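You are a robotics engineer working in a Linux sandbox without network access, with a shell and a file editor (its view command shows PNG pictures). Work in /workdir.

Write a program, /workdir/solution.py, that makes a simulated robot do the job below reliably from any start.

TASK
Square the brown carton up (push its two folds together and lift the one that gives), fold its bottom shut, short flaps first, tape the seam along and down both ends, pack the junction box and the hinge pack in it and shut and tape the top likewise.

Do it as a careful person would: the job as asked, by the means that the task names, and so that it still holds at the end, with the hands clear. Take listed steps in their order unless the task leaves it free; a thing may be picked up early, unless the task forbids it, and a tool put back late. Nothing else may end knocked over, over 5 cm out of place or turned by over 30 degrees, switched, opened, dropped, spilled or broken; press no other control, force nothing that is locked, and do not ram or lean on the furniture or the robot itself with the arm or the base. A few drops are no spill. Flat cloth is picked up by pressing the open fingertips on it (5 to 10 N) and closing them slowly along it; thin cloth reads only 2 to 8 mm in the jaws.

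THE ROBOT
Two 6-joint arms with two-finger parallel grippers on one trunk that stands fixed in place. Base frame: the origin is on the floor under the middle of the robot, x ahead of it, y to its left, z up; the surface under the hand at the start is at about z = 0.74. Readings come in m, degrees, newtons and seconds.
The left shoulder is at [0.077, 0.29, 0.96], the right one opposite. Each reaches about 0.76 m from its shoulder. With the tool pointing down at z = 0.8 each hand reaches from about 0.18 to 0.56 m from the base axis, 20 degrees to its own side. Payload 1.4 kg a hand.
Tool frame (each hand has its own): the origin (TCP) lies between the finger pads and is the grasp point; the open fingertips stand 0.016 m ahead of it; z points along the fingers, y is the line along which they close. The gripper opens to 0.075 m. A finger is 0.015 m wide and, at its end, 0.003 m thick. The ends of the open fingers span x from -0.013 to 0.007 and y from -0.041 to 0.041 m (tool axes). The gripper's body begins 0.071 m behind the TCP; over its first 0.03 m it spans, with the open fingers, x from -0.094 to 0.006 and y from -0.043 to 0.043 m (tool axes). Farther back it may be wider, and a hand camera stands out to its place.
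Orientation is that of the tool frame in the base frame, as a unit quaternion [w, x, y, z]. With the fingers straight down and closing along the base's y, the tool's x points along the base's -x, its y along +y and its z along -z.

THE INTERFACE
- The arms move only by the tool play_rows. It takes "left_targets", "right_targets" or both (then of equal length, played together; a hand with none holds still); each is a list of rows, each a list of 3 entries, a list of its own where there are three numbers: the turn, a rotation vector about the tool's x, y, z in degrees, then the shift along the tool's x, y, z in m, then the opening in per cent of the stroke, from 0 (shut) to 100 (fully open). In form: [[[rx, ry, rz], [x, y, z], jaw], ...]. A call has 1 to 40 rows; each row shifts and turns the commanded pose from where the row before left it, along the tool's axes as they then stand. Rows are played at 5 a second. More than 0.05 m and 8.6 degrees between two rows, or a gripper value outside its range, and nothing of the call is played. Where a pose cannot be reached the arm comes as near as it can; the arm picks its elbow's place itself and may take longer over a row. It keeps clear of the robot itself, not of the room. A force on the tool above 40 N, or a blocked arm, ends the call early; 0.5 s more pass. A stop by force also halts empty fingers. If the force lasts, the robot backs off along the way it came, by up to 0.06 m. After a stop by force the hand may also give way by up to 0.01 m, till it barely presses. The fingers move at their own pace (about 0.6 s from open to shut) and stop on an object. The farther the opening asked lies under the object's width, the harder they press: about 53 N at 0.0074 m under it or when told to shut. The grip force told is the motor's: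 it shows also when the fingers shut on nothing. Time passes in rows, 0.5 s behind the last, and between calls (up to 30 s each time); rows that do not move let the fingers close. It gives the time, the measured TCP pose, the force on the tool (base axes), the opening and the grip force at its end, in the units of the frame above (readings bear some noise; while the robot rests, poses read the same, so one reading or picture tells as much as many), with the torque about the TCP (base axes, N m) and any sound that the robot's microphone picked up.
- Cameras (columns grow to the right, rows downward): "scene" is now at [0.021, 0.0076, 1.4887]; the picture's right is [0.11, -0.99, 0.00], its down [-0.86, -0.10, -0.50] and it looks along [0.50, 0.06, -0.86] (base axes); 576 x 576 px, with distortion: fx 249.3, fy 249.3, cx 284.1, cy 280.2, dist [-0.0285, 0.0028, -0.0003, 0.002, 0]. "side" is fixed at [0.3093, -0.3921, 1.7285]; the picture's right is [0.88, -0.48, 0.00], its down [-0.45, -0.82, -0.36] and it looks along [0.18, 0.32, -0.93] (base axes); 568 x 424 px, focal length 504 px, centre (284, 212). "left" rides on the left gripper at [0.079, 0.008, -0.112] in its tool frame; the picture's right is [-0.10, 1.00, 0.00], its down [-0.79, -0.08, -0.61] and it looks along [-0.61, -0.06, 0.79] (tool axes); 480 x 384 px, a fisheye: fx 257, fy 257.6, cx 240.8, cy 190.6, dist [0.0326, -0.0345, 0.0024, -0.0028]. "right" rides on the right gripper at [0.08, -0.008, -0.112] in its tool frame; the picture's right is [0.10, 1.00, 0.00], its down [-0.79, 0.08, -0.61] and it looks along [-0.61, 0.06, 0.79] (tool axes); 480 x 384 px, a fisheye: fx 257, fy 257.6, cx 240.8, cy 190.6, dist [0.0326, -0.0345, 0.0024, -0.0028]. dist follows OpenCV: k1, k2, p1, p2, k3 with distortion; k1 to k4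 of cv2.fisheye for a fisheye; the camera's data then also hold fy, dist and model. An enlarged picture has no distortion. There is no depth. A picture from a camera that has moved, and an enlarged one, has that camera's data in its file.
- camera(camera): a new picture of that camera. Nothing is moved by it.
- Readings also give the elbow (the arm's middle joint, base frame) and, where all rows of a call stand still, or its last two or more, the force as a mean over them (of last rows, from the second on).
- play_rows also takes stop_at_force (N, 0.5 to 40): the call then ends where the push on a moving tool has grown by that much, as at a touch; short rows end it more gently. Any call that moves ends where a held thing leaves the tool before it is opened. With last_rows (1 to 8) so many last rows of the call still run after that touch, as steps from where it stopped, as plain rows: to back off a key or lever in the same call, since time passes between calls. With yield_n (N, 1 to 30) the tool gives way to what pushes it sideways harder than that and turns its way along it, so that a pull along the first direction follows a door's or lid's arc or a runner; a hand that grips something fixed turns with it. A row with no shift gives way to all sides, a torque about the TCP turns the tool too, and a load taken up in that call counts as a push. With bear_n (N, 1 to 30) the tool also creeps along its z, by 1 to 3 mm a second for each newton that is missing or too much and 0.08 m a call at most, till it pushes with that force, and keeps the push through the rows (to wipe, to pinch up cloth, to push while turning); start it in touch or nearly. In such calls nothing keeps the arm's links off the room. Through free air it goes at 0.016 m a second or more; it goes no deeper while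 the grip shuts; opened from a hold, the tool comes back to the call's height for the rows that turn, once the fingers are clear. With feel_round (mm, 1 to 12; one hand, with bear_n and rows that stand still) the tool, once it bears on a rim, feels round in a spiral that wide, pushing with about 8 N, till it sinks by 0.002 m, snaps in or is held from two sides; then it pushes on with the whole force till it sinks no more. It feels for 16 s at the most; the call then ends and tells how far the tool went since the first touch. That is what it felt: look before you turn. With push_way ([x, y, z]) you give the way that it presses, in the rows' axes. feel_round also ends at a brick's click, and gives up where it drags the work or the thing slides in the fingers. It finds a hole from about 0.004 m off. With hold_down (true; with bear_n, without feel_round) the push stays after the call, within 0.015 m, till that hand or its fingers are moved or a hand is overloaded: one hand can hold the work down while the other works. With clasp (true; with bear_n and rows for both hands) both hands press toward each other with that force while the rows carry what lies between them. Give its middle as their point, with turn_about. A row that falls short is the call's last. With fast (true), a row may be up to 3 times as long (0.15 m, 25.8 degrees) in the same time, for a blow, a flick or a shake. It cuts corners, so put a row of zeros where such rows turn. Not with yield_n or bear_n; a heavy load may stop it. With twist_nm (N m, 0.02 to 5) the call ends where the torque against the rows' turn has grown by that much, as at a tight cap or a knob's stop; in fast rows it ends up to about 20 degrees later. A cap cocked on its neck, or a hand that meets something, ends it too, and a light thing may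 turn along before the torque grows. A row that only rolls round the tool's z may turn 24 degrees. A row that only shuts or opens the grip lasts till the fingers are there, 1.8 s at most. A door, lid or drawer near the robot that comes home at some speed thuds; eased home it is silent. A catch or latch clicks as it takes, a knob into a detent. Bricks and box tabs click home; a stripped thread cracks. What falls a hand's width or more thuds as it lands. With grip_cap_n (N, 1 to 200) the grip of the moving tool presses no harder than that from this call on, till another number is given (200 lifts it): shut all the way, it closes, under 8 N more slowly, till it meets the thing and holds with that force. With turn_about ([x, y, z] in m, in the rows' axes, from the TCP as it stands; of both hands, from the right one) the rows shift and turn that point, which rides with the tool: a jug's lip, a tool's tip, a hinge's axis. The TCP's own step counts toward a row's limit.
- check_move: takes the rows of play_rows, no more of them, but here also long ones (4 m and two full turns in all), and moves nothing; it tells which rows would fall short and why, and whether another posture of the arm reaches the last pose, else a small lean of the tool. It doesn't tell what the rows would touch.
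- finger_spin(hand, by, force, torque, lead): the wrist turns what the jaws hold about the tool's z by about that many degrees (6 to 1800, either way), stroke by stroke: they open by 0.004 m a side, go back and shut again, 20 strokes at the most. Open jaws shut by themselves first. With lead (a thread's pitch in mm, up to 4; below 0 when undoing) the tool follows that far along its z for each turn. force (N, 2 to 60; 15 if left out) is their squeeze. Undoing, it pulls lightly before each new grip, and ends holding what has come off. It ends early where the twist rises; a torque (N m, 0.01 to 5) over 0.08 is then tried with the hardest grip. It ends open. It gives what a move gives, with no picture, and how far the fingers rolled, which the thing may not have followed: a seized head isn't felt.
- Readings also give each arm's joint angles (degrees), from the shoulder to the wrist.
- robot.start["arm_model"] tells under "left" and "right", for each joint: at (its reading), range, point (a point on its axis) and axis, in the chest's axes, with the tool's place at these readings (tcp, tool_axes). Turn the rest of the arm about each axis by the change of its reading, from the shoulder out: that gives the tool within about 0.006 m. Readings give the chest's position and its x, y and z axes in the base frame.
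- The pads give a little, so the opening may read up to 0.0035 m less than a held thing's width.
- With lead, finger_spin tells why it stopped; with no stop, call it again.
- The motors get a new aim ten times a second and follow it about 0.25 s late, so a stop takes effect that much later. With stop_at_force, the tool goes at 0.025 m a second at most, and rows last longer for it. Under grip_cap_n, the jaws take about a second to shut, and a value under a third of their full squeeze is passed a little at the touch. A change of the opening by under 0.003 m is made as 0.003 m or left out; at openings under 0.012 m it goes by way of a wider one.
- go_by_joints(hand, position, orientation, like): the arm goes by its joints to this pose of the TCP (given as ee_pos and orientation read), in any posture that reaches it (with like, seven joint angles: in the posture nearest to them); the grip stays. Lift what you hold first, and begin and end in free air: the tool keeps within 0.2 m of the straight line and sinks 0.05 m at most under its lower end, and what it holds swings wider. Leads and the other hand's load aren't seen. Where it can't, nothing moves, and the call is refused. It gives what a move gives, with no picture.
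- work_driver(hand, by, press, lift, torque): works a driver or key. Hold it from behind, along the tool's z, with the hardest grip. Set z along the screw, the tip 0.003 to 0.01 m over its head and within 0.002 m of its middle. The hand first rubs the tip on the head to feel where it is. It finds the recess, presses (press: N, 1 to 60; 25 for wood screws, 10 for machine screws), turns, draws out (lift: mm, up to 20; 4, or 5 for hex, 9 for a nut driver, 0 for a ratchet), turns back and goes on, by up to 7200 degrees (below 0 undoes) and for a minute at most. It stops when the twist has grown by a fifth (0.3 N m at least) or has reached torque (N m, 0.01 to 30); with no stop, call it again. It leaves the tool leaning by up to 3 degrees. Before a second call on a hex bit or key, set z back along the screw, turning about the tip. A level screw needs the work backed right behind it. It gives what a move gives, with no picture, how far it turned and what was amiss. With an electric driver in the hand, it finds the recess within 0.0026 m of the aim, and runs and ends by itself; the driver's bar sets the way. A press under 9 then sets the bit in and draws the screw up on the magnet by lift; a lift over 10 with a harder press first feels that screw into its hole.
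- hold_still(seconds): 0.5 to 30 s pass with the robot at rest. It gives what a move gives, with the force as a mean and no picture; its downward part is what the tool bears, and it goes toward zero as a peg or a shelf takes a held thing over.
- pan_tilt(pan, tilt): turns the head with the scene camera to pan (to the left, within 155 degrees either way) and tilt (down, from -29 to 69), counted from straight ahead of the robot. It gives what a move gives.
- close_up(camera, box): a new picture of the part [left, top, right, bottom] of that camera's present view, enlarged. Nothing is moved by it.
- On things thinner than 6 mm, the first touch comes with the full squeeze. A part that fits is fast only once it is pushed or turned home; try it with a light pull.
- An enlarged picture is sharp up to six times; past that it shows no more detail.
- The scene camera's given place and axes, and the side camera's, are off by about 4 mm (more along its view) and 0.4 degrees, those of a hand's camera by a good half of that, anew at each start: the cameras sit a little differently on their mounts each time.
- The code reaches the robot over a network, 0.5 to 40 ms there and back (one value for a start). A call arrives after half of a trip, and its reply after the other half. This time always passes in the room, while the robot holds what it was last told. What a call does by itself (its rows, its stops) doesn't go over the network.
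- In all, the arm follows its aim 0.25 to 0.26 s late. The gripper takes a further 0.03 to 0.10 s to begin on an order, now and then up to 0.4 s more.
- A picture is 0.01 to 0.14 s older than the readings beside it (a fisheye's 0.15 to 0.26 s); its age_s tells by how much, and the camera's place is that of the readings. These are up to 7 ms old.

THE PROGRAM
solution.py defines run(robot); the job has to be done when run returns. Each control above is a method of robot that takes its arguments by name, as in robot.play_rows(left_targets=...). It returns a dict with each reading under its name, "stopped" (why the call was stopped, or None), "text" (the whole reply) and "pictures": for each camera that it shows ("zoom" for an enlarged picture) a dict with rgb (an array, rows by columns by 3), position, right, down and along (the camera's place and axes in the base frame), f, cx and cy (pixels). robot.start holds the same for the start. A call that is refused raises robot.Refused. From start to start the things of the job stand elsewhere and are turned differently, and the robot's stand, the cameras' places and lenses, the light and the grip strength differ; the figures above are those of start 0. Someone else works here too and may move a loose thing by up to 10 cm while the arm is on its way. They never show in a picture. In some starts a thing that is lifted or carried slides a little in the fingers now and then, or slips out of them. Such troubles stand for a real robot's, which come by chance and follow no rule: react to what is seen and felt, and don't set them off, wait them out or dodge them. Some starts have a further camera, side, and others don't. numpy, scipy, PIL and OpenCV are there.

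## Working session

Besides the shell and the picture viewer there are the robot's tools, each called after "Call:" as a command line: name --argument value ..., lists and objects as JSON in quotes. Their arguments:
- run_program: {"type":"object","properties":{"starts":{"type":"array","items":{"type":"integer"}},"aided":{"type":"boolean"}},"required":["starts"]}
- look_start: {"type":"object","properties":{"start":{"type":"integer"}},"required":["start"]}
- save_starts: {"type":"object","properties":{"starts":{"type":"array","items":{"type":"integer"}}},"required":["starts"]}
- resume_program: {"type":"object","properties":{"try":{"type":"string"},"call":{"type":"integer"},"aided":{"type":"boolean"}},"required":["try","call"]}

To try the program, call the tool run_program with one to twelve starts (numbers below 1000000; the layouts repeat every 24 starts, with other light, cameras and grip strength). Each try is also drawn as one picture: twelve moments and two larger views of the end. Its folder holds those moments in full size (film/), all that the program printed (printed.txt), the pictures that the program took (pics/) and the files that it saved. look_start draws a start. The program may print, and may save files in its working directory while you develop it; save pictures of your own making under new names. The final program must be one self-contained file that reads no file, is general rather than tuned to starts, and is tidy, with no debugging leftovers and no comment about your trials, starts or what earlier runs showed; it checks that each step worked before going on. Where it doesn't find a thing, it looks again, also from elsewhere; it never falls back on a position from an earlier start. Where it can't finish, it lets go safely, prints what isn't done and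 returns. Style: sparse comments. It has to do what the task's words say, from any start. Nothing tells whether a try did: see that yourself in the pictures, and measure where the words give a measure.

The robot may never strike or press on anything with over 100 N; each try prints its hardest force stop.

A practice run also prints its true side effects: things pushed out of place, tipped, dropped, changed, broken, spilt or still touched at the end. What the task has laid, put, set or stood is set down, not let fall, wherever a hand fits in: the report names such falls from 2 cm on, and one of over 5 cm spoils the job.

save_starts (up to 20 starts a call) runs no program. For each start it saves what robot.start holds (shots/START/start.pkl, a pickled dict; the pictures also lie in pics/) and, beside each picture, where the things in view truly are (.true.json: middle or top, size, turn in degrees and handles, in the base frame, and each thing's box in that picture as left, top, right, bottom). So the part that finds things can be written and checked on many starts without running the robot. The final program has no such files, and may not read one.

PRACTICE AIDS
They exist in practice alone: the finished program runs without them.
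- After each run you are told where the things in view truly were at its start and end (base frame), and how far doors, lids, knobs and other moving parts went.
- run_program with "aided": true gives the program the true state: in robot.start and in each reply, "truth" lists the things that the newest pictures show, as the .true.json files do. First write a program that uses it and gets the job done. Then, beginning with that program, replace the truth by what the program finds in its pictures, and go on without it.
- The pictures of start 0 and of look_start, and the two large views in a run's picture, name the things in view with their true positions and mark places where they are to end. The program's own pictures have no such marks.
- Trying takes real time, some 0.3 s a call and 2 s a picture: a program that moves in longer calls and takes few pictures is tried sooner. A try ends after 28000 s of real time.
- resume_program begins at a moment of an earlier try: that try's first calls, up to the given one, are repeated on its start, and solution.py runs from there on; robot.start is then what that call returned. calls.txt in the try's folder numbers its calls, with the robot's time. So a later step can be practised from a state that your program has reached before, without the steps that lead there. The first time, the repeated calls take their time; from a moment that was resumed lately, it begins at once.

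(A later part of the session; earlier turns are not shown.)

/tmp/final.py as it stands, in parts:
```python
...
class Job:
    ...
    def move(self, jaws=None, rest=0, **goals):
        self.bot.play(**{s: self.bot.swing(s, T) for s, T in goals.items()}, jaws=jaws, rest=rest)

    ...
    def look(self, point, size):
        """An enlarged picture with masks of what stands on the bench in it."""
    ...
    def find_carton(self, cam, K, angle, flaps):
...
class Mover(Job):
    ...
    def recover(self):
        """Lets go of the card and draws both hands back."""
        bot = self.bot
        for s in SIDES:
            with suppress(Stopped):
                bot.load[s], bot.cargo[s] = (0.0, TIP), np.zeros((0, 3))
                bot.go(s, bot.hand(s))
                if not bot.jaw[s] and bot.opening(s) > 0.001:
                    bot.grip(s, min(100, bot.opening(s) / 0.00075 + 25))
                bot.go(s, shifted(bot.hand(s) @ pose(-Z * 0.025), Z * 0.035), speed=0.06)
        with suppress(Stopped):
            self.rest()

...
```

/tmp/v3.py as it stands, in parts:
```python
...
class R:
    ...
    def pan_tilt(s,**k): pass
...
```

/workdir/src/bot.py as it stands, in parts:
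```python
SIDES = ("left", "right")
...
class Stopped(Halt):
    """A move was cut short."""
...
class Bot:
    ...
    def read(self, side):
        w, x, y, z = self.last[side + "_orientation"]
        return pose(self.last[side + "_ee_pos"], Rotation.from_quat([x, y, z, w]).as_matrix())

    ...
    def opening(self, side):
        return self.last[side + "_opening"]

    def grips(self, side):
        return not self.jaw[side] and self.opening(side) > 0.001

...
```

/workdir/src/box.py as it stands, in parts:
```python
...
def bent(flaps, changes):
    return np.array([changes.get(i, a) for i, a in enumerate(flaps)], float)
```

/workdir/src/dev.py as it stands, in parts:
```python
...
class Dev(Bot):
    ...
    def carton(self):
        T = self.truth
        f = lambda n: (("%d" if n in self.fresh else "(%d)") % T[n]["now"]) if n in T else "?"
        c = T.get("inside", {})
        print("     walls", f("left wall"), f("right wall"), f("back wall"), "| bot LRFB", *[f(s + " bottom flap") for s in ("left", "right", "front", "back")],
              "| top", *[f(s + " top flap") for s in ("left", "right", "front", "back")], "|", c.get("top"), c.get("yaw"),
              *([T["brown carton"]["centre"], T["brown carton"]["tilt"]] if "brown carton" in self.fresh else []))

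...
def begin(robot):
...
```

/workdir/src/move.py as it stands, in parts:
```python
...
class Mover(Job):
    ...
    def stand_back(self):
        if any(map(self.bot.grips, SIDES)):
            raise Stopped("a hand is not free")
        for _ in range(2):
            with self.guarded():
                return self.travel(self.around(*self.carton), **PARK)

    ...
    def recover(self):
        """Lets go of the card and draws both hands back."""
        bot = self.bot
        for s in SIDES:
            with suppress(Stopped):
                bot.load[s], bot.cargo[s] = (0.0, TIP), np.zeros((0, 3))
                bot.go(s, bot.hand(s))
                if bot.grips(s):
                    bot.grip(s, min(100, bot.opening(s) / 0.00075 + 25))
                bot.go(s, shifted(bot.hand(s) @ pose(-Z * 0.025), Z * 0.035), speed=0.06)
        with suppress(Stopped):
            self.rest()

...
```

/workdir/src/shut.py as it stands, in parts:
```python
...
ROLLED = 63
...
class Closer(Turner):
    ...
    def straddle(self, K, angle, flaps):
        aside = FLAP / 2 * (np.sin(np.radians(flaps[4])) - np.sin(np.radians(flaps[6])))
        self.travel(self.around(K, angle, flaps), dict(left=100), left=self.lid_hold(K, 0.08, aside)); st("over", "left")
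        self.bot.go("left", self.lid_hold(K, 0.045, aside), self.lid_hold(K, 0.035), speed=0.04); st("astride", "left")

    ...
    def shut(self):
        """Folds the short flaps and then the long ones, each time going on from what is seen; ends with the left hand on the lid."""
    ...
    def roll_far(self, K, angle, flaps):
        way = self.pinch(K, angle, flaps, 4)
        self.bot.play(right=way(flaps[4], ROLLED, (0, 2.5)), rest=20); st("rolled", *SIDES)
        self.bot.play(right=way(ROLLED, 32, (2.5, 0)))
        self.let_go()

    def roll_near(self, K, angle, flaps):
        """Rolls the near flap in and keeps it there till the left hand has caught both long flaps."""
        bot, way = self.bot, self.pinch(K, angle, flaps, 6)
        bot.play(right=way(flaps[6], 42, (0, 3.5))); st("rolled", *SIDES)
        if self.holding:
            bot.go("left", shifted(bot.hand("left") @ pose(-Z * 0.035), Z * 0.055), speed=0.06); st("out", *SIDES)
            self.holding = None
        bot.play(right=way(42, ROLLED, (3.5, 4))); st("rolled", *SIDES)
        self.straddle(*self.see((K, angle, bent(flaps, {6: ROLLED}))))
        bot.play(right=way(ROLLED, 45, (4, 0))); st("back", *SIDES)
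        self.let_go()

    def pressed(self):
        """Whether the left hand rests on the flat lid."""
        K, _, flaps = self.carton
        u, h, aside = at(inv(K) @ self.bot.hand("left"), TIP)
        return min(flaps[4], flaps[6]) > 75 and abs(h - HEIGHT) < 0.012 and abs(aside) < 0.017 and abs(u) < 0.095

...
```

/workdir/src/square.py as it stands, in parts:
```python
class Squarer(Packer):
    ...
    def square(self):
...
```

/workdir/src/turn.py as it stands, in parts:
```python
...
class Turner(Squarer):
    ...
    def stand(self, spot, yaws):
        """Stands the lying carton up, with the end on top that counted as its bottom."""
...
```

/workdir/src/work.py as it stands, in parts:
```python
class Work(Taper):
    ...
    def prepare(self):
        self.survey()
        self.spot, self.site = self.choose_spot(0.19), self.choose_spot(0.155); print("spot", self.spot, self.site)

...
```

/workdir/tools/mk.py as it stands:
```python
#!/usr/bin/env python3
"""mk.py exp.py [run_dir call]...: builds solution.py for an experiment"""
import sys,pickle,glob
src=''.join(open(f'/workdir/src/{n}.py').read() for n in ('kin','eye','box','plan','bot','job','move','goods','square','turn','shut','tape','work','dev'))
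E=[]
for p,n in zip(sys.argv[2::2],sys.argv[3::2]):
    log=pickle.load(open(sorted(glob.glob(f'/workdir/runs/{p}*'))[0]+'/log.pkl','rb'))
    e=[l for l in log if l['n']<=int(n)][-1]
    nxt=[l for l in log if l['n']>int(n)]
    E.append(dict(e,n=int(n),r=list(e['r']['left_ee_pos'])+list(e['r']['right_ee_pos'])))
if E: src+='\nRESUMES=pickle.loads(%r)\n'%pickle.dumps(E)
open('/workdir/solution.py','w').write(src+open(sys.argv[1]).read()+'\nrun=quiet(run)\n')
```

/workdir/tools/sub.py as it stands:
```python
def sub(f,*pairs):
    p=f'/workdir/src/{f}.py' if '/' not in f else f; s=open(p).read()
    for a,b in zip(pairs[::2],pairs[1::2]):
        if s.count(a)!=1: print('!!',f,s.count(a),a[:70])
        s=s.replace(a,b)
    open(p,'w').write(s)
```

```bash
cd /workdir && sed -n 1,169p src/square.py
```

```text
class Squarer(Packer):
    """Opens the flat carton."""

    def flat(self):
        K, angle, flaps = self.carton
        yaw = heading(K[:3, 0])
        return pose((*at(K, -X * arc(SHORT / 2, angle)[0])[:2], self.z), rot(Z, yaw)), yaw, angle, flaps

    def flat_way(self, K):
        """Steps that bring the flat carton between the hands, clear of the leaflet and the gun."""
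        ring = np.array([(u, v, 0) for u in np.linspace(-0.17, 0.17, 11) for v in np.linspace(-0.12, 0.12, 9) if max(abs(u) - 0.16, abs(v) - 0.11) > 0])
        gun = self.fixtures()[1:]

        def cost(x):
            F = planar(x, self.z)
            near, left = at(inv(self.bench) @ F, [(0.055, -0.15, 0), (-0.46, 0, 0)])
            lacks = 0.045 - distance(at(F, ring), [self.leaflet]).min(), 0.05 - distance(at(F, ring), gun).min(), -near[0], left[1]
            off = np.r_[(at(F, -0.07 * X)[:2] - (0.47, self.spot[1] - 0.02)) / (0.08, 0.1), wrap(x[2] + 86) / 22]
            return np.linalg.norm(off) + (np.maximum(lacks, 0) ** 2 / vec(0.025, 0.04, 0.02, 0.04) ** 2).sum()

        way, steps = [vec(*K[:2, 3], heading(K[:3, 0]))], (np.indices((3, 3, 3)).reshape(3, -1).T - 1) * (0.01, 0.01, 3)
        while cost(best := min(way[-1] + steps, key=cost)) < cost(way[-1]) - 0.01:
            way.append(best)
        return np.array([planar(x, self.z + 0.008) for x in way])

    def slide(self, way):
        """Drags the flat carton along its way under the fingertips, as far as both hands reach."""
        bot, solids = self.bot, self.around()
        marks = np.array([(u, v, 0) for u in np.linspace(-0.145, 0.145, 7) for v in (-0.09, -0.06, -0.03, 0.03, 0.09)])
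        paths, reach = {}, {}
        for s in SIDES:
            out = carried(way, marks) - BASE[s]
            paths[s] = np.array([[tip(BASE[s] + d, down(heading(d), np.interp(np.hypot(*d[:2]), (0.3, 0.5), (10, 30)))) for d in row] for row in out])
            reach[s] = np.cumprod((ease(s, paths[s], solids[1:], 0.022) > 0.4) & (carried(inv(self.bench) @ way, marks)[..., 0] > 0.025), 0).sum(0)

        def merit(pair):
            n = min(reach[s][i] for s, i in zip(SIDES, pair))
            hands = [carried(paths[s][:n + 1:3, i], hull(0.022)[0][::2]) for s, i in zip(SIDES, pair)]
            apart = np.linalg.norm(hands[0][:, None] - hands[1][:, :, None], axis=-1).min() > 0.075
            return (apart and n >= min(len(way), 5)) * n * min(np.linalg.norm(np.diff(marks[list(pair)], axis=0)), 0.22) ** 2

        pair = max(np.ndindex(len(marks), len(marks)), key=merit)
        chosen = dict(zip(SIDES, pair)) if merit(pair) else dict(right=np.argmax(reach["right"] - np.linalg.norm(marks, axis=1) * 100))
        paths = {s: paths[s][:min(reach[s][i] for s, i in chosen.items()), i] for s, i in chosen.items()}; print("slide", len(way), {s: (marks[i][:2].round(2).tolist(), len(paths[s])) for s, i in chosen.items()})
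        self.travel(solids, dict.fromkeys(paths, 30), **{s: shifted(p[0], Z * 0.03) for s, p in paths.items()})
        travel = {s: np.linalg.norm((p[-1] - p[0])[:3, 3]) + 0.001 for s, p in paths.items()}
        press = {s: 3 + 6 * travel[s] / max(travel.values()) for s in paths}
        bot.play(**{s: bot.line(s, shifted(p[0], -Z * 0.005), pressing(s, p[0], -Z * press[s]), speed=0.07)
                    + [pressing(s, T, ((T - P)[:3, 3] * 22 - Z) * press[s]) for P, T in zip(p, p[1:])] for s, p in paths.items()}, rest=1)
        bot.play(**{s: bot.line(s, bot.hand(s), shifted(bot.hand(s), Z * 0.05)) for s in paths})
        self.travel(solids, **REST)
        self.carton = way[len(paths["right"]) - 1] @ inv(way[0]) @ self.carton[0], *self.carton[1:]

    def zones(self, way):
        return ([(F, vec(0.17, 0.12, 0.1)) for F in way[::-3]] + [(way[-1] @ pose(-X * 0.25), vec(0.1, 0.06, 0.1))]
                + [(pose(self.spot + Y * 0.03, rot(Z, yaw)), vec(0.15, 0.07, 0.1)) for yaw in range(0, 180, 45)])

    def lay_out(self):
        """Clears the goods away and brings the flat carton between the hands."""
        for n in range(3):
            zones = self.zones(self.flat_way(self.carton[0]))
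            for name in sorted(GOODS, key=lambda name: self.things[name][0][0, 3]):
                if self.parking(name, zones)[1] > (0.04 if n else 0.015):
                    self.park(name, zones)
            way = self.flat_way(self.see()[0])
            if len(way) < 5 + 2 * n and at(inv(self.bench) @ way[0], (0.055, -0.138, 0))[0] > 0 or len(way) < 2:
                return
            with self.guarded():
                self.slide(way)
            self.see()

    def take_flap(self, height, depth):
        """The upper long flap juts over the lower short one: a finger feels for the bench, rubs the flap's edge up, and the hand shuts on it."""
        bot, solids = self.bot, self.around(*self.carton)
        C, yaw, *_ = self.flat()
        pad = vec(0, 0.0375, 0.016)
        finger = lambda v, h, lean: tip(at(C, (0.125, v + depth, h)), down(yaw + 180, lean, yaw + 90), pad)
        lean = max(range(44, 18, -3), key=lambda lean: min(4, *(ik("right", finger(v, 0, lean))[1] for v in (-0.13, -0.1))))
        felt = lambda: at(inv(C) @ bot.hand("right"), pad)[2]
        L, _ = attitude("left", [(at(C, (0.085, 0.025, h)), solids + body(finger(-0.1, 0.02, lean))) for h in (0.05, 0.016)], like=down(-60, 45))
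        hold = lambda h: touch(at(C, (0.085, 0.025, h)), Z, L)
        self.travel(solids, dict(left=0, right=100), left=hold(0.04), right=finger(-0.126, 0.03, lean))
        bot.play(left=bot.line("left", hold(0.01), pressing("left", hold(0.01), -Z * 12), speed=0.08))
        for h in (-0.004, -0.008, -0.012):
            bot.go("right", finger(-0.126, h, lean), speed=0.025, rest=1); st(f"table {lean} {felt() * 1000:.1f}", *SIDES)
            if bot.force("right")[2] > 6:
                break
        height += felt() + 0.00012 * bot.force("right")[2]
        bot.go("right", finger(-0.133, height + 0.008, lean), finger(-0.126, height, lean), speed=0.04)
        aim = finger(-0.115, height, lean)
        up = -aim[:3, 1]
        for force in (0, 1, 2, 3):
            bot.go("right", pressing("right", aim, up * force, pad), speed=0.04); st(f"hook {at(inv(C) @ bot.hand('right'), pad)[1] * 1000:.0f} {(felt() - height) * 1000:.1f}", "right")
            aim = aim @ pose(Z * np.clip(0.8 * (felt() - height), -0.003, 0.0015))
        v, h = arc(FLAP, 56 - lean)
        aim = shifted(aim, C[:3, 1] * (FLAP - v) + Z * h)
        bot.go("right", pressing("right", aim, up * 4.5, pad), speed=0.03); st("rubbed", "right")
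        aim = aim @ pose(Y * at(inv(aim) @ C, (0, depth - CREASES[0], 0)))
        bot.go("right", pressing("right", aim, up * 5), jaw=0, speed=0.03, rest=4, grip_cap_n=50)
        bot.go("right", shifted(aim, Z * 0.012), speed=0.06, rest=1); st("pinch", "right")
        bot.go("left", hold(0.01), hold(0.05))

    def crack_open(self):
        """Lifts the upper wall by its flap, level, while the left hand holds the left fold down."""
        bot, way = self.bot, self.flat_way(self.carton[0])
        moves = way @ inv(way[0])
        moves = moves[:1 + np.cumprod(ik("right", moves[1:] @ bot.cmd["right"])[1] > 3).sum()]
        self.travel(self.around(), left=REST["left"])
        bot.play(right=moves @ bot.cmd["right"]); st(f"moved {len(moves)}/{len(way)}")
        self.carton = moves[-1] @ self.carton[0], *self.carton[1:]
        A = pressing("right", bot.cmd["right"], Z * 2)
        C, yaw, *_ = self.flat()
        L = reaching("left", down(yaw + 80, 32, -45), at(C, (-0.085, -0.02, 0.06)))
        stop = lambda h: tip(at(C, (-0.085, -0.02, h)), L)
        opened = lambda a, force=0: pressing("right", shifted(A, C[:3, :3] @ (rot(Y, -a) @ X - X) * SHORT), C[:3, :3] @ rot(Y, -0.7 * a) @ Z * force)
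        self.move(left=stop(0.05))
        bot.go("left", stop(0.005), speed=0.05)
        bot.go("right", *[opened(a, 3.8) for a in (15, 30, 45)], speed=0.05, rest=2); st("lifted", "right")
        bot.go("right", pressing("right", opened(30), A[:3, 1] * 3), speed=0.06); st("lowered", "right")
        bot.grip("right", 70)
        bot.play(left=bot.line("left", stop(0.06)), right=bot.line("right", shifted(bot.hand("right"), -C[:3, 1] * 0.03 + Z * 0.01))); st("free")

    def push_folds(self, seconds):
        """Pushes the right fold, between the open fingers, toward the left one and holds it well past square, since it springs back."""
        bot = self.bot
        C, yaw, angle, _ = self.flat()
        U, pad = C[:3, 0], vec(0, -0.025, 0.016)
        L = reaching("left", down(yaw + 90, 52, yaw + 20), at(C, (-0.1, -0.01, 0.05)))
        R = reaching("right", down(yaw + 90, 33, yaw + 180), at(C, (0.24, -0.01, 0.09)), at(C, (0.15, -0.01, 0.19)))
        stop = lambda gap, force=0.0: pressing("left", tip(at(C, (-0.104 - gap, -0.01, 0.002 + gap / 4)), L), (U - 0.3 * Z) * force)

        def push(a, force=0.0, gap=0.0):
            u, h = np.subtract(arc(SHORT, a), arc(0.028, max(a, 57)))
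            way = rot(C[:3, 1], -np.interp(a, (0, 30, 90, 110, 130), (0, 15, 42, 50, 76))) @ -U
            return pressing("right", tip(at(C, (0.103 + u + gap, -0.01, 0.004 + h)), R, pad), way * force, pad)

        self.travel(self.around(*self.carton), dict(left=0, right=67), left=shifted(stop(0.025), Z * 0.025), right=shifted(push(angle, gap=0.02), Z * 0.02))
        bot.play(left=bot.line("left", stop(0.012), stop(0, 2), speed=0.05), right=bot.line("right", push(angle, gap=0.012), push(angle), speed=0.05)); st("ready", *SIDES)
        angles = np.arange(angle, 137, 3)
        bot.play(left=[stop(0, 3) if a < 122 else stop((a - 122) * 0.006) for a in angles],
                 right=[push(a, 3) for a in angles] + [push(136, 6)], rest=round(seconds * 5)); st("top", *SIDES)
        bot.play(right=[push(a) for a in range(135, 84, -6)] + [shifted(push(85, gap=0.02), Z * 0.03)]); st("free")

    def square(self):
        def check(angle):
            K, before, flaps = self.carton
            self.carton = K @ pose(X * (arc(SHORT / 2, angle)[0] - arc(SHORT / 2, before)[0])), angle, flaps
            self.rest()
            return self.see(self.carton, (K, before, flaps))[1]

        height, depths = 0.003, [0, 0, -0.008, 0.006, -0.016]
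        for n in tries(10, "the carton does not square up"):
            with self.guarded():
                if self.see()[1] > 10:
                    self.push_folds(6 + n // 2)
                    if check(88) > 86:
                        return
                    continue
                self.lay_out()
                self.take_flap(height, depths[0])
                caught = self.bot.opening("right")
                if not 0.001 < caught < 0.0055:
                    height, depths = np.clip(height + np.sign(caught - 0.003) * 0.0015, 0, 0.006), np.roll(depths, -1)
                    raise Stopped("the flap is not in the hand")
                self.crack_open()
                self.carton[2][2] = -15
                check(25)
```

```bash
cd /workdir && grep -h -E "^[0-9]+ (turned|held|tipped)" runs/1[4-6]*/out.txt | grep -o " o[-0-9]*" | sort | uniq -c | sort -rn | head -4; grep -h -E "^[0-9]+ pinch" runs/1[4-6]*/out.txt | grep -o " o[-0-9]*$" | sort | uniq -c
ls exp | sort -V | tail -2
cat > exp/e101.py <<'E'

def run(robot):
    b,j=begin(robot)
    real=j.nip
    def first(K,angle,flaps):
        j.nip=real; j.roll_far(K,angle,flaps); j.skipped=True
    see=j.see_flaps
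    def see_flaps():
        if vars(j).pop("skipped",0): j.carton=*j.carton[:2],bent(j.carton[2],{4:32}); j.stand_back()
        see()
    b.job=None
    j.nip,j.see_flaps=first,see_flaps
    try:
        j.prepare(); j.square(); j.stand(j.site + X * 0.01, (-106, -98)); print("STOOD"); j.shut(); print("SHUT",j.pressed())
    except Halt as e: print('HALT',e); j.recover(); j.see()
    finally:
        robot.pan_tilt(pan=120,tilt=0)
E
python3 tools/mk.py exp/e101.py
```

```text
    545  o0
     10  o49
      7  o50
      4  o1
     10  o0
     41  o2
    179  o3
      1  o4
work_v1.py
work_v2.py
```

Call:
run_program --starts '[250,223,203]' --aided true

```text
start 250: the program ran to its end; ended at 344 s after 177 calls; force stops 0; side effects: carton back bottom is still touched; carton front bottom is still touched; picture: runs/170_start250/film.png
truly, at the start (base frame, m): brown carton middle [0.485, -0.015, 0.735], turned -84.0 degrees; junction box middle [0.399, 0.188, 0.754], turned -84.0 degrees; brown carton inside top [0.446, -0.019, 0.807], turned -84.0 degrees; hinge pack middle [0.544, 0.283, 0.75], turned 23.0 degrees; brown carton back bottom flap middle [0.418, -0.162, 0.744], turned to 0.0 degrees (shut 90.0, open 0.0); brown carton front bottom flap middle [0.404, -0.023, 0.735], turned to 0.0 degrees (shut 90.0, open 0.0); brown carton left bottom flap middle [0.405, 0.007, 0.741], turned to 0.0 degrees (shut 90.0, open 0.0); brown carton back wall middle [0.499, -0.154, 0.744], turned to 178.0 degrees (shut 90.0, open 0.0); brown carton left wall middle [0.482, 0.015, 0.741], turned to 2.0 degrees (shut 90.0, open 0.0); brown carton back top flap middle [0.58, -0.146, 0.744], turned to 0.0 degrees (shut 90.0, open 0.0);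 brown carton left top flap middle [0.559, 0.023, 0.741], turned to 0.0 degrees (shut 90.0, open 0.0); brown carton front top flap middle [0.566, -0.006, 0.735], turned to 0.0 degrees (shut 90.0, open 0.0); red tape gun middle [0.555, -0.399, 0.762], turned 6.0 degrees
truly, at the end (base frame, m): brown carton middle [0.448, -0.029, 0.849], turned -110.0 degrees; junction box middle [0.492, 0.388, 0.754], turned 12.0 degrees; brown carton inside top [0.515, -0.054, 0.889], turned -110.0 degrees; hinge pack middle [0.544, 0.283, 0.75], turned 23.0 degrees; brown carton left bottom flap middle [0.537, 0.007, 0.891], turned to 90.0 degrees (shut 90.0, open 0.0); brown carton left wall middle [0.551, 0.04, 0.85], turned to 88.7 degrees (shut 90.0, open 0.0); brown carton front bottom flap middle [0.482, -0.041, 0.895], turned to 90.3 degrees (shut 90.0, open 0.0); brown carton right bottom flap middle [0.492, -0.117, 0.891], turned to 91.3 degrees (shut 90.0, open 0.0); brown carton back bottom flap middle [0.548, -0.069, 0.895], turned to 90.3 degrees (shut 90.0, open 0.0); brown carton right wall middle [0.48, -0.151, 0.85], turned to 88.7 degrees (shut 90.0, open 0.0); brown carton back wall middle [0.582, -0.082, 0.85], turned to 91.3 degrees (shut 90.0, open 0.0); brown carton left top flap middle [0.55, 0.039, 0.772], turned to 1.4 degrees (shut 90.0, open 0.0); brown carton right top flap middle [0.479, -0.151, 0.772], turned to -1.4 degrees (shut 90.0, open 0.0); brown carton front top flap middle [0.453, -0.03, 0.768], turned to 7.5 degrees (shut 90.0, open 0.0); brown carton back top flap middle [0.583, -0.082, 0.769], turned to -0.8 degrees (shut 90.0, open 0.0); leaflet middle [0.829, -0.04, 0.866], turned -84.0 degrees
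truly, parts that move: brown carton back bottom flap turns from 90 (shut) to 0 (open) degrees: 0 at the start, -25.8 to 90.3 on the way, 90.3 at the end; brown carton front bottom flap turns from 90 (shut) to 0 (open) degrees: 0 at the start, -0.7 to 90.3 on the way, 90.3 at the end; brown carton left bottom flap turns from 90 (shut) to 0 (open) degrees: 0 at the start, 0 to 98.5 on the way, 90 at the end; brown carton back wall turns from 90 (shut) to 0 (open) degrees: 178 at the start, 45 to 178 on the way, 91.3 at the end; brown carton left wall turns from 90 (shut) to 0 (open) degrees: 2 at the start, 2 to 135 on the way, 88.7 at the end; brown carton back top flap turns from 90 (shut) to 0 (open) degrees: 0 at the start, -3.8 to 1.3 on the way, -0.8 at the end; brown carton left top flap turns from 90 (shut) to 0 (open) degrees: 0 at the start, -3.7 to 1.5 on the way, 1.4 at the end; brown carton front top flap turns from 90 (shut) to 0 (open) degrees: 0 at the start, 0 to 16.9 on the way, 7.5 at the end

start 223: the program ran to its end; ended at 455 s after 220 calls; force stops 0; side effects: carton back bottom is still touched; carton front bottom is still touched; picture: runs/170_start223/film.png
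truly, at the start (base frame, m): junction box middle [0.502, -0.074, 0.767], turned 105.0 degrees; brown carton inside top [0.494, -0.283, 0.82], turned -92.0 degrees; hinge pack middle [0.654, -0.031, 0.763], turned 84.0 degrees; brown carton back bottom flap middle [0.447, -0.422, 0.757], turned to 0.0 degrees (shut 90.0, open 0.0); brown carton front bottom flap middle [0.452, -0.282, 0.748], turned to 0.0 degrees (shut 90.0, open 0.0); brown carton left bottom flap middle [0.457, -0.252, 0.754], turned to 0.0 degrees (shut 90.0, open 0.0); brown carton back wall middle [0.528, -0.425, 0.757], turned to 178.0 degrees (shut 90.0, open 0.0); brown carton left wall middle [0.535, -0.255, 0.754], turned to 2.0 degrees (shut 90.0, open 0.0); brown carton back top flap middle [0.609, -0.428, 0.757], turned to 0.0 degrees (shut 90.0, open 0.0); brown carton front top flap middle [0.615, -0.288, 0.748], turned to 0.0 degrees (shut 90.0, open 0.0); brown carton left top flap middle [0.612, -0.258, 0.754], turned to 0.0 degrees (shut 90.0, open 0.0); red tape gun middle [0.501, -0.681, 0.775], turned -18.0 degrees
truly, at the end (base frame, m): brown carton middle [0.474, -0.073, 0.863], turned -96.0 degrees; junction box middle [0.664, 0.16, 0.767], turned 168.0 degrees; brown carton inside top [0.545, -0.08, 0.902], turned -96.0 degrees; hinge pack middle [0.547, 0.207, 0.763], turned 170.0 degrees; brown carton left bottom flap middle [0.552, -0.014, 0.904], turned to 90.0 degrees (shut 90.0, open 0.0); brown carton left wall middle [0.555, 0.021, 0.863], turned to 90.0 degrees (shut 90.0, open 0.0); brown carton front bottom flap middle [0.509, -0.077, 0.908], turned to 90.3 degrees (shut 90.0, open 0.0); brown carton back bottom flap middle [0.581, -0.083, 0.908],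 turned to 90.3 degrees (shut 90.0, open 0.0); brown carton right bottom flap middle [0.539, -0.146, 0.904], turned to 90.0 degrees (shut 90.0, open 0.0); brown carton right wall middle [0.536, -0.181, 0.863], turned to 90.0 degrees (shut 90.0, open 0.0); brown carton back wall middle [0.617, -0.087, 0.863], turned to 90.0 degrees (shut 90.0, open 0.0); brown carton left top flap middle [0.555, 0.021, 0.785], turned to 0.8 degrees (shut 90.0, open 0.0); brown carton front top flap middle [0.474, -0.073, 0.781], turned to 0.9 degrees (shut 90.0, open 0.0); brown carton back top flap middle [0.616, -0.087, 0.781], turned to 0.9 degrees (shut 90.0, open 0.0); brown carton right top flap middle [0.535, -0.181, 0.785], turned to 0.1 degrees (shut 90.0, open 0.0); leaflet middle [0.851, -0.408, 0.879], turned -100.0 degrees
truly, parts that move: brown carton back bottom flap turns from 90 (shut) to 0 (open) degrees: 0 at the start, -39.5 to 90.3 on the way, 90.3 at the end; brown carton front bottom flap turns from 90 (shut) to 0 (open) degrees: 0 at the start, -0.5 to 90.3 on the way, 90.3 at the end; brown carton left bottom flap turns from 90 (shut) to 0 (open) degrees: 0 at the start, 0 to 91.9 on the way, 90 at the end; brown carton back wall turns from 90 (shut) to 0 (open) degrees: 178 at the start, 45 to 178 on the way, 90 at the end; brown carton left wall turns from 90 (shut) to 0 (open) degrees: 2 at the start, 2 to 135 on the way, 90 at the end; brown carton back top flap turns from 90 (shut) to 0 (open) degrees: 0 at the start, -0.1 to 1.8 on the way, 0.9 at the end; brown carton front top flap turns from 90 (shut) to 0 (open) degrees: 0 at the start, -0.6 to 13.6 on the way, 0.9 at the end; brown carton left top flap turns from 90 (shut) to 0 (open) degrees: 0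 at the start, -1.4 to 0.8 on the way, 0.8 at the end

start 203: the program ran to its end; ended at 458 s after 238 calls; force stops 0; side effects: carton back bottom is still touched; carton front bottom is still touched; picture: runs/170_start203/film.png
truly, at the start (base frame, m): brown carton middle [0.356, -0.25, 0.738], turned -115.0 degrees; junction box middle [0.441, 0.071, 0.757], turned -9.0 degrees; brown carton inside top [0.32, -0.233, 0.81], turned -115.0 degrees; hinge pack middle [0.548, 0.014, 0.753], turned 42.0 degrees; brown carton left wall middle [0.369, -0.223, 0.744], turned to 2.0 degrees (shut 90.0, open 0.0); brown carton back wall middle [0.297, -0.377, 0.747], turned to 178.0 degrees (shut 90.0, open 0.0); brown carton front bottom flap middle [0.283, -0.216, 0.738], turned to 0.0 degrees (shut 90.0, open 0.0); brown carton left bottom flap middle [0.299, -0.19, 0.744], turned to 0.0 degrees (shut 90.0, open 0.0); brown carton front top flap middle [0.43, -0.285, 0.738], turned to 0.0 degrees (shut 90.0, open 0.0); brown carton left top flap middle [0.439, -0.256, 0.744], turned to 0.0 degrees (shut 90.0, open 0.0); brown carton back bottom flap middle [0.223, -0.342, 0.747], turned to 0.0 degrees (shut 90.0, open 0.0); brown carton back top flap middle [0.37, -0.411, 0.747], turned to 0.0 degrees (shut 90.0, open 0.0); red tape gun middle [0.371, -0.604, 0.765], turned -24.0 degrees; leaflet middle [0.698, -0.281, 0.869], turned -107.0 degrees
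truly, at the end (base frame, m): brown carton middle [0.411, -0.019, 0.852], turned -108.0 degrees; junction box middle [0.478, 0.267, 0.757], turned -3.0 degrees; brown carton inside top [0.479, -0.041, 0.892], turned -108.0 degrees; hinge pack middle [0.589, 0.181, 0.753], turned -13.0 degrees; brown carton left bottom flap middle [0.497, 0.019, 0.894], turned to 90.0 degrees (shut 90.0, open 0.0); brown carton left wall middle [0.51, 0.052, 0.853], turned to 87.2 degrees (shut 90.0, open 0.0); brown carton front bottom flap middle [0.445, -0.03, 0.898], turned to 90.3 degrees (shut 90.0, open 0.0); brown carton right bottom flap middle [0.459, -0.108, 0.894], turned to 91.0 degrees (shut 90.0, open 0.0); brown carton back bottom flap middle [0.511, -0.059, 0.898], turned to 90.3 degrees (shut 90.0, open 0.0); brown carton right wall middle [0.446, -0.141, 0.853], turned to 87.2 degrees (shut 90.0, open 0.0); brown carton back wall middle [0.545, -0.07, 0.853], turned to 92.8 degrees (shut 90.0, open 0.0); brown carton left top flap middle [0.51, 0.051, 0.775], turned to 1.3 degrees (shut 90.0, open 0.0); brown carton right top flap middle [0.446, -0.142, 0.775], turned to -0.9 degrees (shut 90.0, open 0.0); brown carton front top flap middle [0.415, -0.021, 0.771], turned to 6.6 degrees (shut 90.0, open 0.0); brown carton back top flap middle [0.545, -0.07, 0.771], turned to 0.2 degrees (shut 90.0, open 0.0); leaflet middle [0.698, -0.281, 0.869], turned -107.0 degrees
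truly, parts that move: brown carton left wall turns from 90 (shut) to 0 (open) degrees: 2 at the start, 2 to 135 on the way, 87.2 at the end; brown carton back wall turns from 90 (shut) to 0 (open) degrees: 178 at the start, 45 to 178 on the way, 92.8 at the end; brown carton front bottom flap turns from 90 (shut) to 0 (open) degrees: 0 at the start, -0.9 to 90.3 on the way, 90.3 at the end; brown carton left bottom flap turns from 90 (shut) to 0 (open) degrees: 0 at the start, 0 to 101.3 on the way, 90 at the end; brown carton front top flap turns from 90 (shut) to 0 (open) degrees: 0 at the start, -0.4 to 17 on the way, 6.6 at the end; brown carton left top flap turns from 90 (shut) to 0 (open) degrees: 0 at the start, -3.2 to 1.5 on the way, 1.3 at the end; brown carton back bottom flap turns from 90 (shut) to 0 (open) degrees: 0 at the start, -28 to 90.3 on the way, 90.3 at the end; brown carton back top flap turns from 90 (shut) to 0 (open) degrees: 0 at the start, -3.4 to 2.4 on the way, 0.2 at the end
```

```bash
cd /workdir && for s in 250 223 203; do echo == $s; sed -n '/STOOD/,$p' runs/170_start$s/out.txt | grep -E "flaps|held|nipped|free|!!|SHUT|HALT|Error" | cut -c1-130; done
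```

```text
== 250
flaps [-6.  0.  0.  0.]
flaps [-9. 60.  0. 54.]
127 held f0,60,-7,93,2,1,1,-1 L-73,-32,-21 F0,-1,5 o0
134 free K478,-49,849 ypr-113,0,-89 a92 f0,60,2,98,13,-1,1,1 L-72,-29,-17 F0,0,5 o0 R119,-94,79 F3,0,-1 o18
!! route left 4.4 -1
flaps [ 9. 60. -6. 57.]
flaps [ 9. 60. -6. 57.]
143 held f0,60,2,92,6,-1,1,1 L-75,-35,-12 F-1,0,7 o0
148 nipped K509,-51,850 ypr-111,0,-90 a90 f0,158,1,92,6,-1,1,1 L-76,-35,-11 F0,0,7 o0 R87,21,7 F1,1,-1 o29
149 free f0,91,1,92,6,-1,1,1 L-76,-35,-11 F0,0,6 o0 R80,-77,13 F0,0,-1 o56
flaps [ 6. 96. -6. 99.]
157 free f0,91,32,92,6,-1,1,1 L-76,-35,-12 F-1,0,7 o0 R125,-93,50 F4,0,-1 o18
flaps [36. 90. -6. 90.]
161 held L-74,-35,20 F0,1,6 o0
173 free L-72,-88,13 F5,0,2 o75 R114,-73,-21 F3,-1,-2 o18
flaps [90. 90. 90. 90.]
SHUT True
== 223
flaps [-21.   0.   0.   0.]
flaps [-24.   0.   0.   0.]
flaps [-27.  57.   0.  48.]
158 held f0,59,-19,83,0,1,1,0 L-71,-46,-20 F-2,1,8 o0
165 free K550,-75,873 ypr-101,0,-76 a91 f0,59,3,87,10,0,1,1 L-74,-41,-29 F-1,0,9 o0 R119,-72,68 F0,0,-2 o18
!! route left 5.2 -2
flaps [ 0. 57.  0. 51.]
flaps [ 0. 57.  0. 48.]
!! att left -0.44
!! route left 4.9 0
185 held f0,59,0,83,1,0,0,1 L-69,-46,-13 F0,-1,8 o0
190 nipped f0,152,0,83,1,0,0,1 L-69,-46,-13 F0,-1,8 o0 R88,15,-18 F0,1,0 o30
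191 free f0,90,0,83,1,0,0,1 L-69,-46,-13 F-2,0,7 o0 R86,-81,-16 F-3,1,-2 o57
flaps [-3. 90.  0. 81.]
199 free K540,-75,863 ypr-99,0,-90 a89 f0,90,32,83,0,0,1,1 L-71,-46,-15 F-1,-1,7 o0 R121,-96,48 F-2,1,-1 o19
flaps [30. 90.  0. 90.]
203 held L-72,-47,12 F-3,0,8 o0
right hand out of reach, approached as far as the arm can: row 1 (row 1: joint 5 at its end (1 is at the shoulder); short by 0.0 m
!r-17 !r-43 216 free K545,-80,863 ypr-96,0,-90 a90 L-71,-94,13 F4,0,2 o75 R120,-83,-28 F-2,1,-1 o19
flaps [90. 90. 90. 90.]
SHUT True
== 203
flaps [-9.  0.  0.  0.]
flaps [-9.  0.  0.  0.]
flaps [-12.  57.   0.  54.]
180 held f-1,60,-9,95,1,1,0,-1 L-70,-39,-24 F1,-2,6 o0
187 free K468,-51,853 ypr-113,0,-89 a88 f-1,59,2,101,13,-1,1,1 L-71,-36,-28 F1,0,5 o0 R114,-98,67 F3,0,0 o19
!! route left 4.4 -2
flaps [ 9. 57. -9. 57.]
flaps [ 6. 57. -9. 57.]
!! route left 2.3 -1
204 held f-1,59,-1,92,8,-1,1,1 L-69,-43,-13 F-1,-1,6 o0
209 nipped K470,-41,852 ypr-115,0,-90 a93 f-1,155,-1,92,9,-1,1,1 L-70,-43,-13 F0,-1,6 o0 R89,13,-3 F1,1,-1 o30
210 free K473,-42,852 ypr-113,0,-90 a90 f-1,91,-1,92,8,-1,1,1 L-71,-43,-14 F0,-1,6 o0 R85,-85,-6 F0,0,-2 o56
flaps [  6.  96.  -9. 102.]
218 free f-1,91,32,92,8,-1,1,1 L-70,-43,-14 F0,0,6 o0 R123,-99,46 F3,1,-1 o19
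flaps [33. 90. -3. 90.]
222 held K474,-43,853 ypr-110,0,-90 a87 L-72,-43,13 F0,0,7 o0
234 free L-67,-94,11 F4,-1,2 o75 R118,-81,-26 F1,0,-3 o19
flaps [90. 90. 90. 90.]
SHUT True
```

```bash
cd /workdir && cp src_bak_169/bot.py src/bot.py && python3 - <<'E'
exec(open('tools/sub.py').read())
sub('/workdir/src/move.py','''        if any(map(self.bot.grips, SIDES)):
            raise Stopped("a hand is not free")
''','','''                if bot.grips(s):
''','''                if not bot.jaw[s] and bot.opening(s) > 0.001:
''')
sub('/workdir/src/shut.py','''        self.straddle(*self.see((K, angle, bent(flaps, {6: ROLLED}))))
''','''        fit, *self.carton = self.find_carton(self.look(K[:3, 3], 0.46), K, angle, bent(flaps, {6: ROLLED}))
        if fit < 0.7:
            raise Stopped("the carton is not as it should be")
        self.straddle(*self.carton)
''')
E
python3 tools/final.py && diff final_169.py solution.py; cp solution.py final_171.py; cp -r src src_bak_171
```

```text
2032 lines; (120, 153) (140, 42) (160, 0) (180, 0) semicolons []
undefined set()
unknown attrs set()
1005c1005,1007
<         self.travel(self.around(*self.carton), **PARK)
---
>         for _ in range(2):
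>             with self.guarded():
>                 return self.travel(self.around(*self.carton), **PARK)
1644c1646
<         stretch = np.interp(np.linalg.norm(self.site[:2] - BASE["left"][:2]), (0.565, 0.6), (0, 1))
---
>         stretch, nipped = np.interp(np.linalg.norm(self.site[:2] - BASE["left"][:2]), (0.565, 0.6), (0, 1)), False
1663,1664c1665,1667
<                     (self.nip if right < 80 else self.roll_far)(K, angle, flaps)
<                     after = {5: 90, 7: 102} if right < 80 else {4: 32}
---
>                     springy, nipped = right < 80 or not nipped, True
>                     (self.nip if springy else self.roll_far)(K, angle, flaps)
>                     after = {5: 90, 7: 102} if springy else {4: 32}
1672a1676,1679
>     def stand_back(self):
>         self.holding = None
>         super().stand_back()
> 
1717c1724,1727
<         self.straddle(*self.see((K, angle, bent(flaps, {6: ROLLED}))))
---
>         fit, *self.carton = self.find_carton(self.look(K[:3, 3], 0.46), K, angle, bent(flaps, {6: ROLLED}))
>         if fit < 0.7:
>             raise Stopped("the carton is not as it should be")
>         self.straddle(*self.carton)
1871c1881
<                 done |= self.tape(self.carton[0])
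---
>                 done |= self.pressed() and self.tape(self.carton[0])
```

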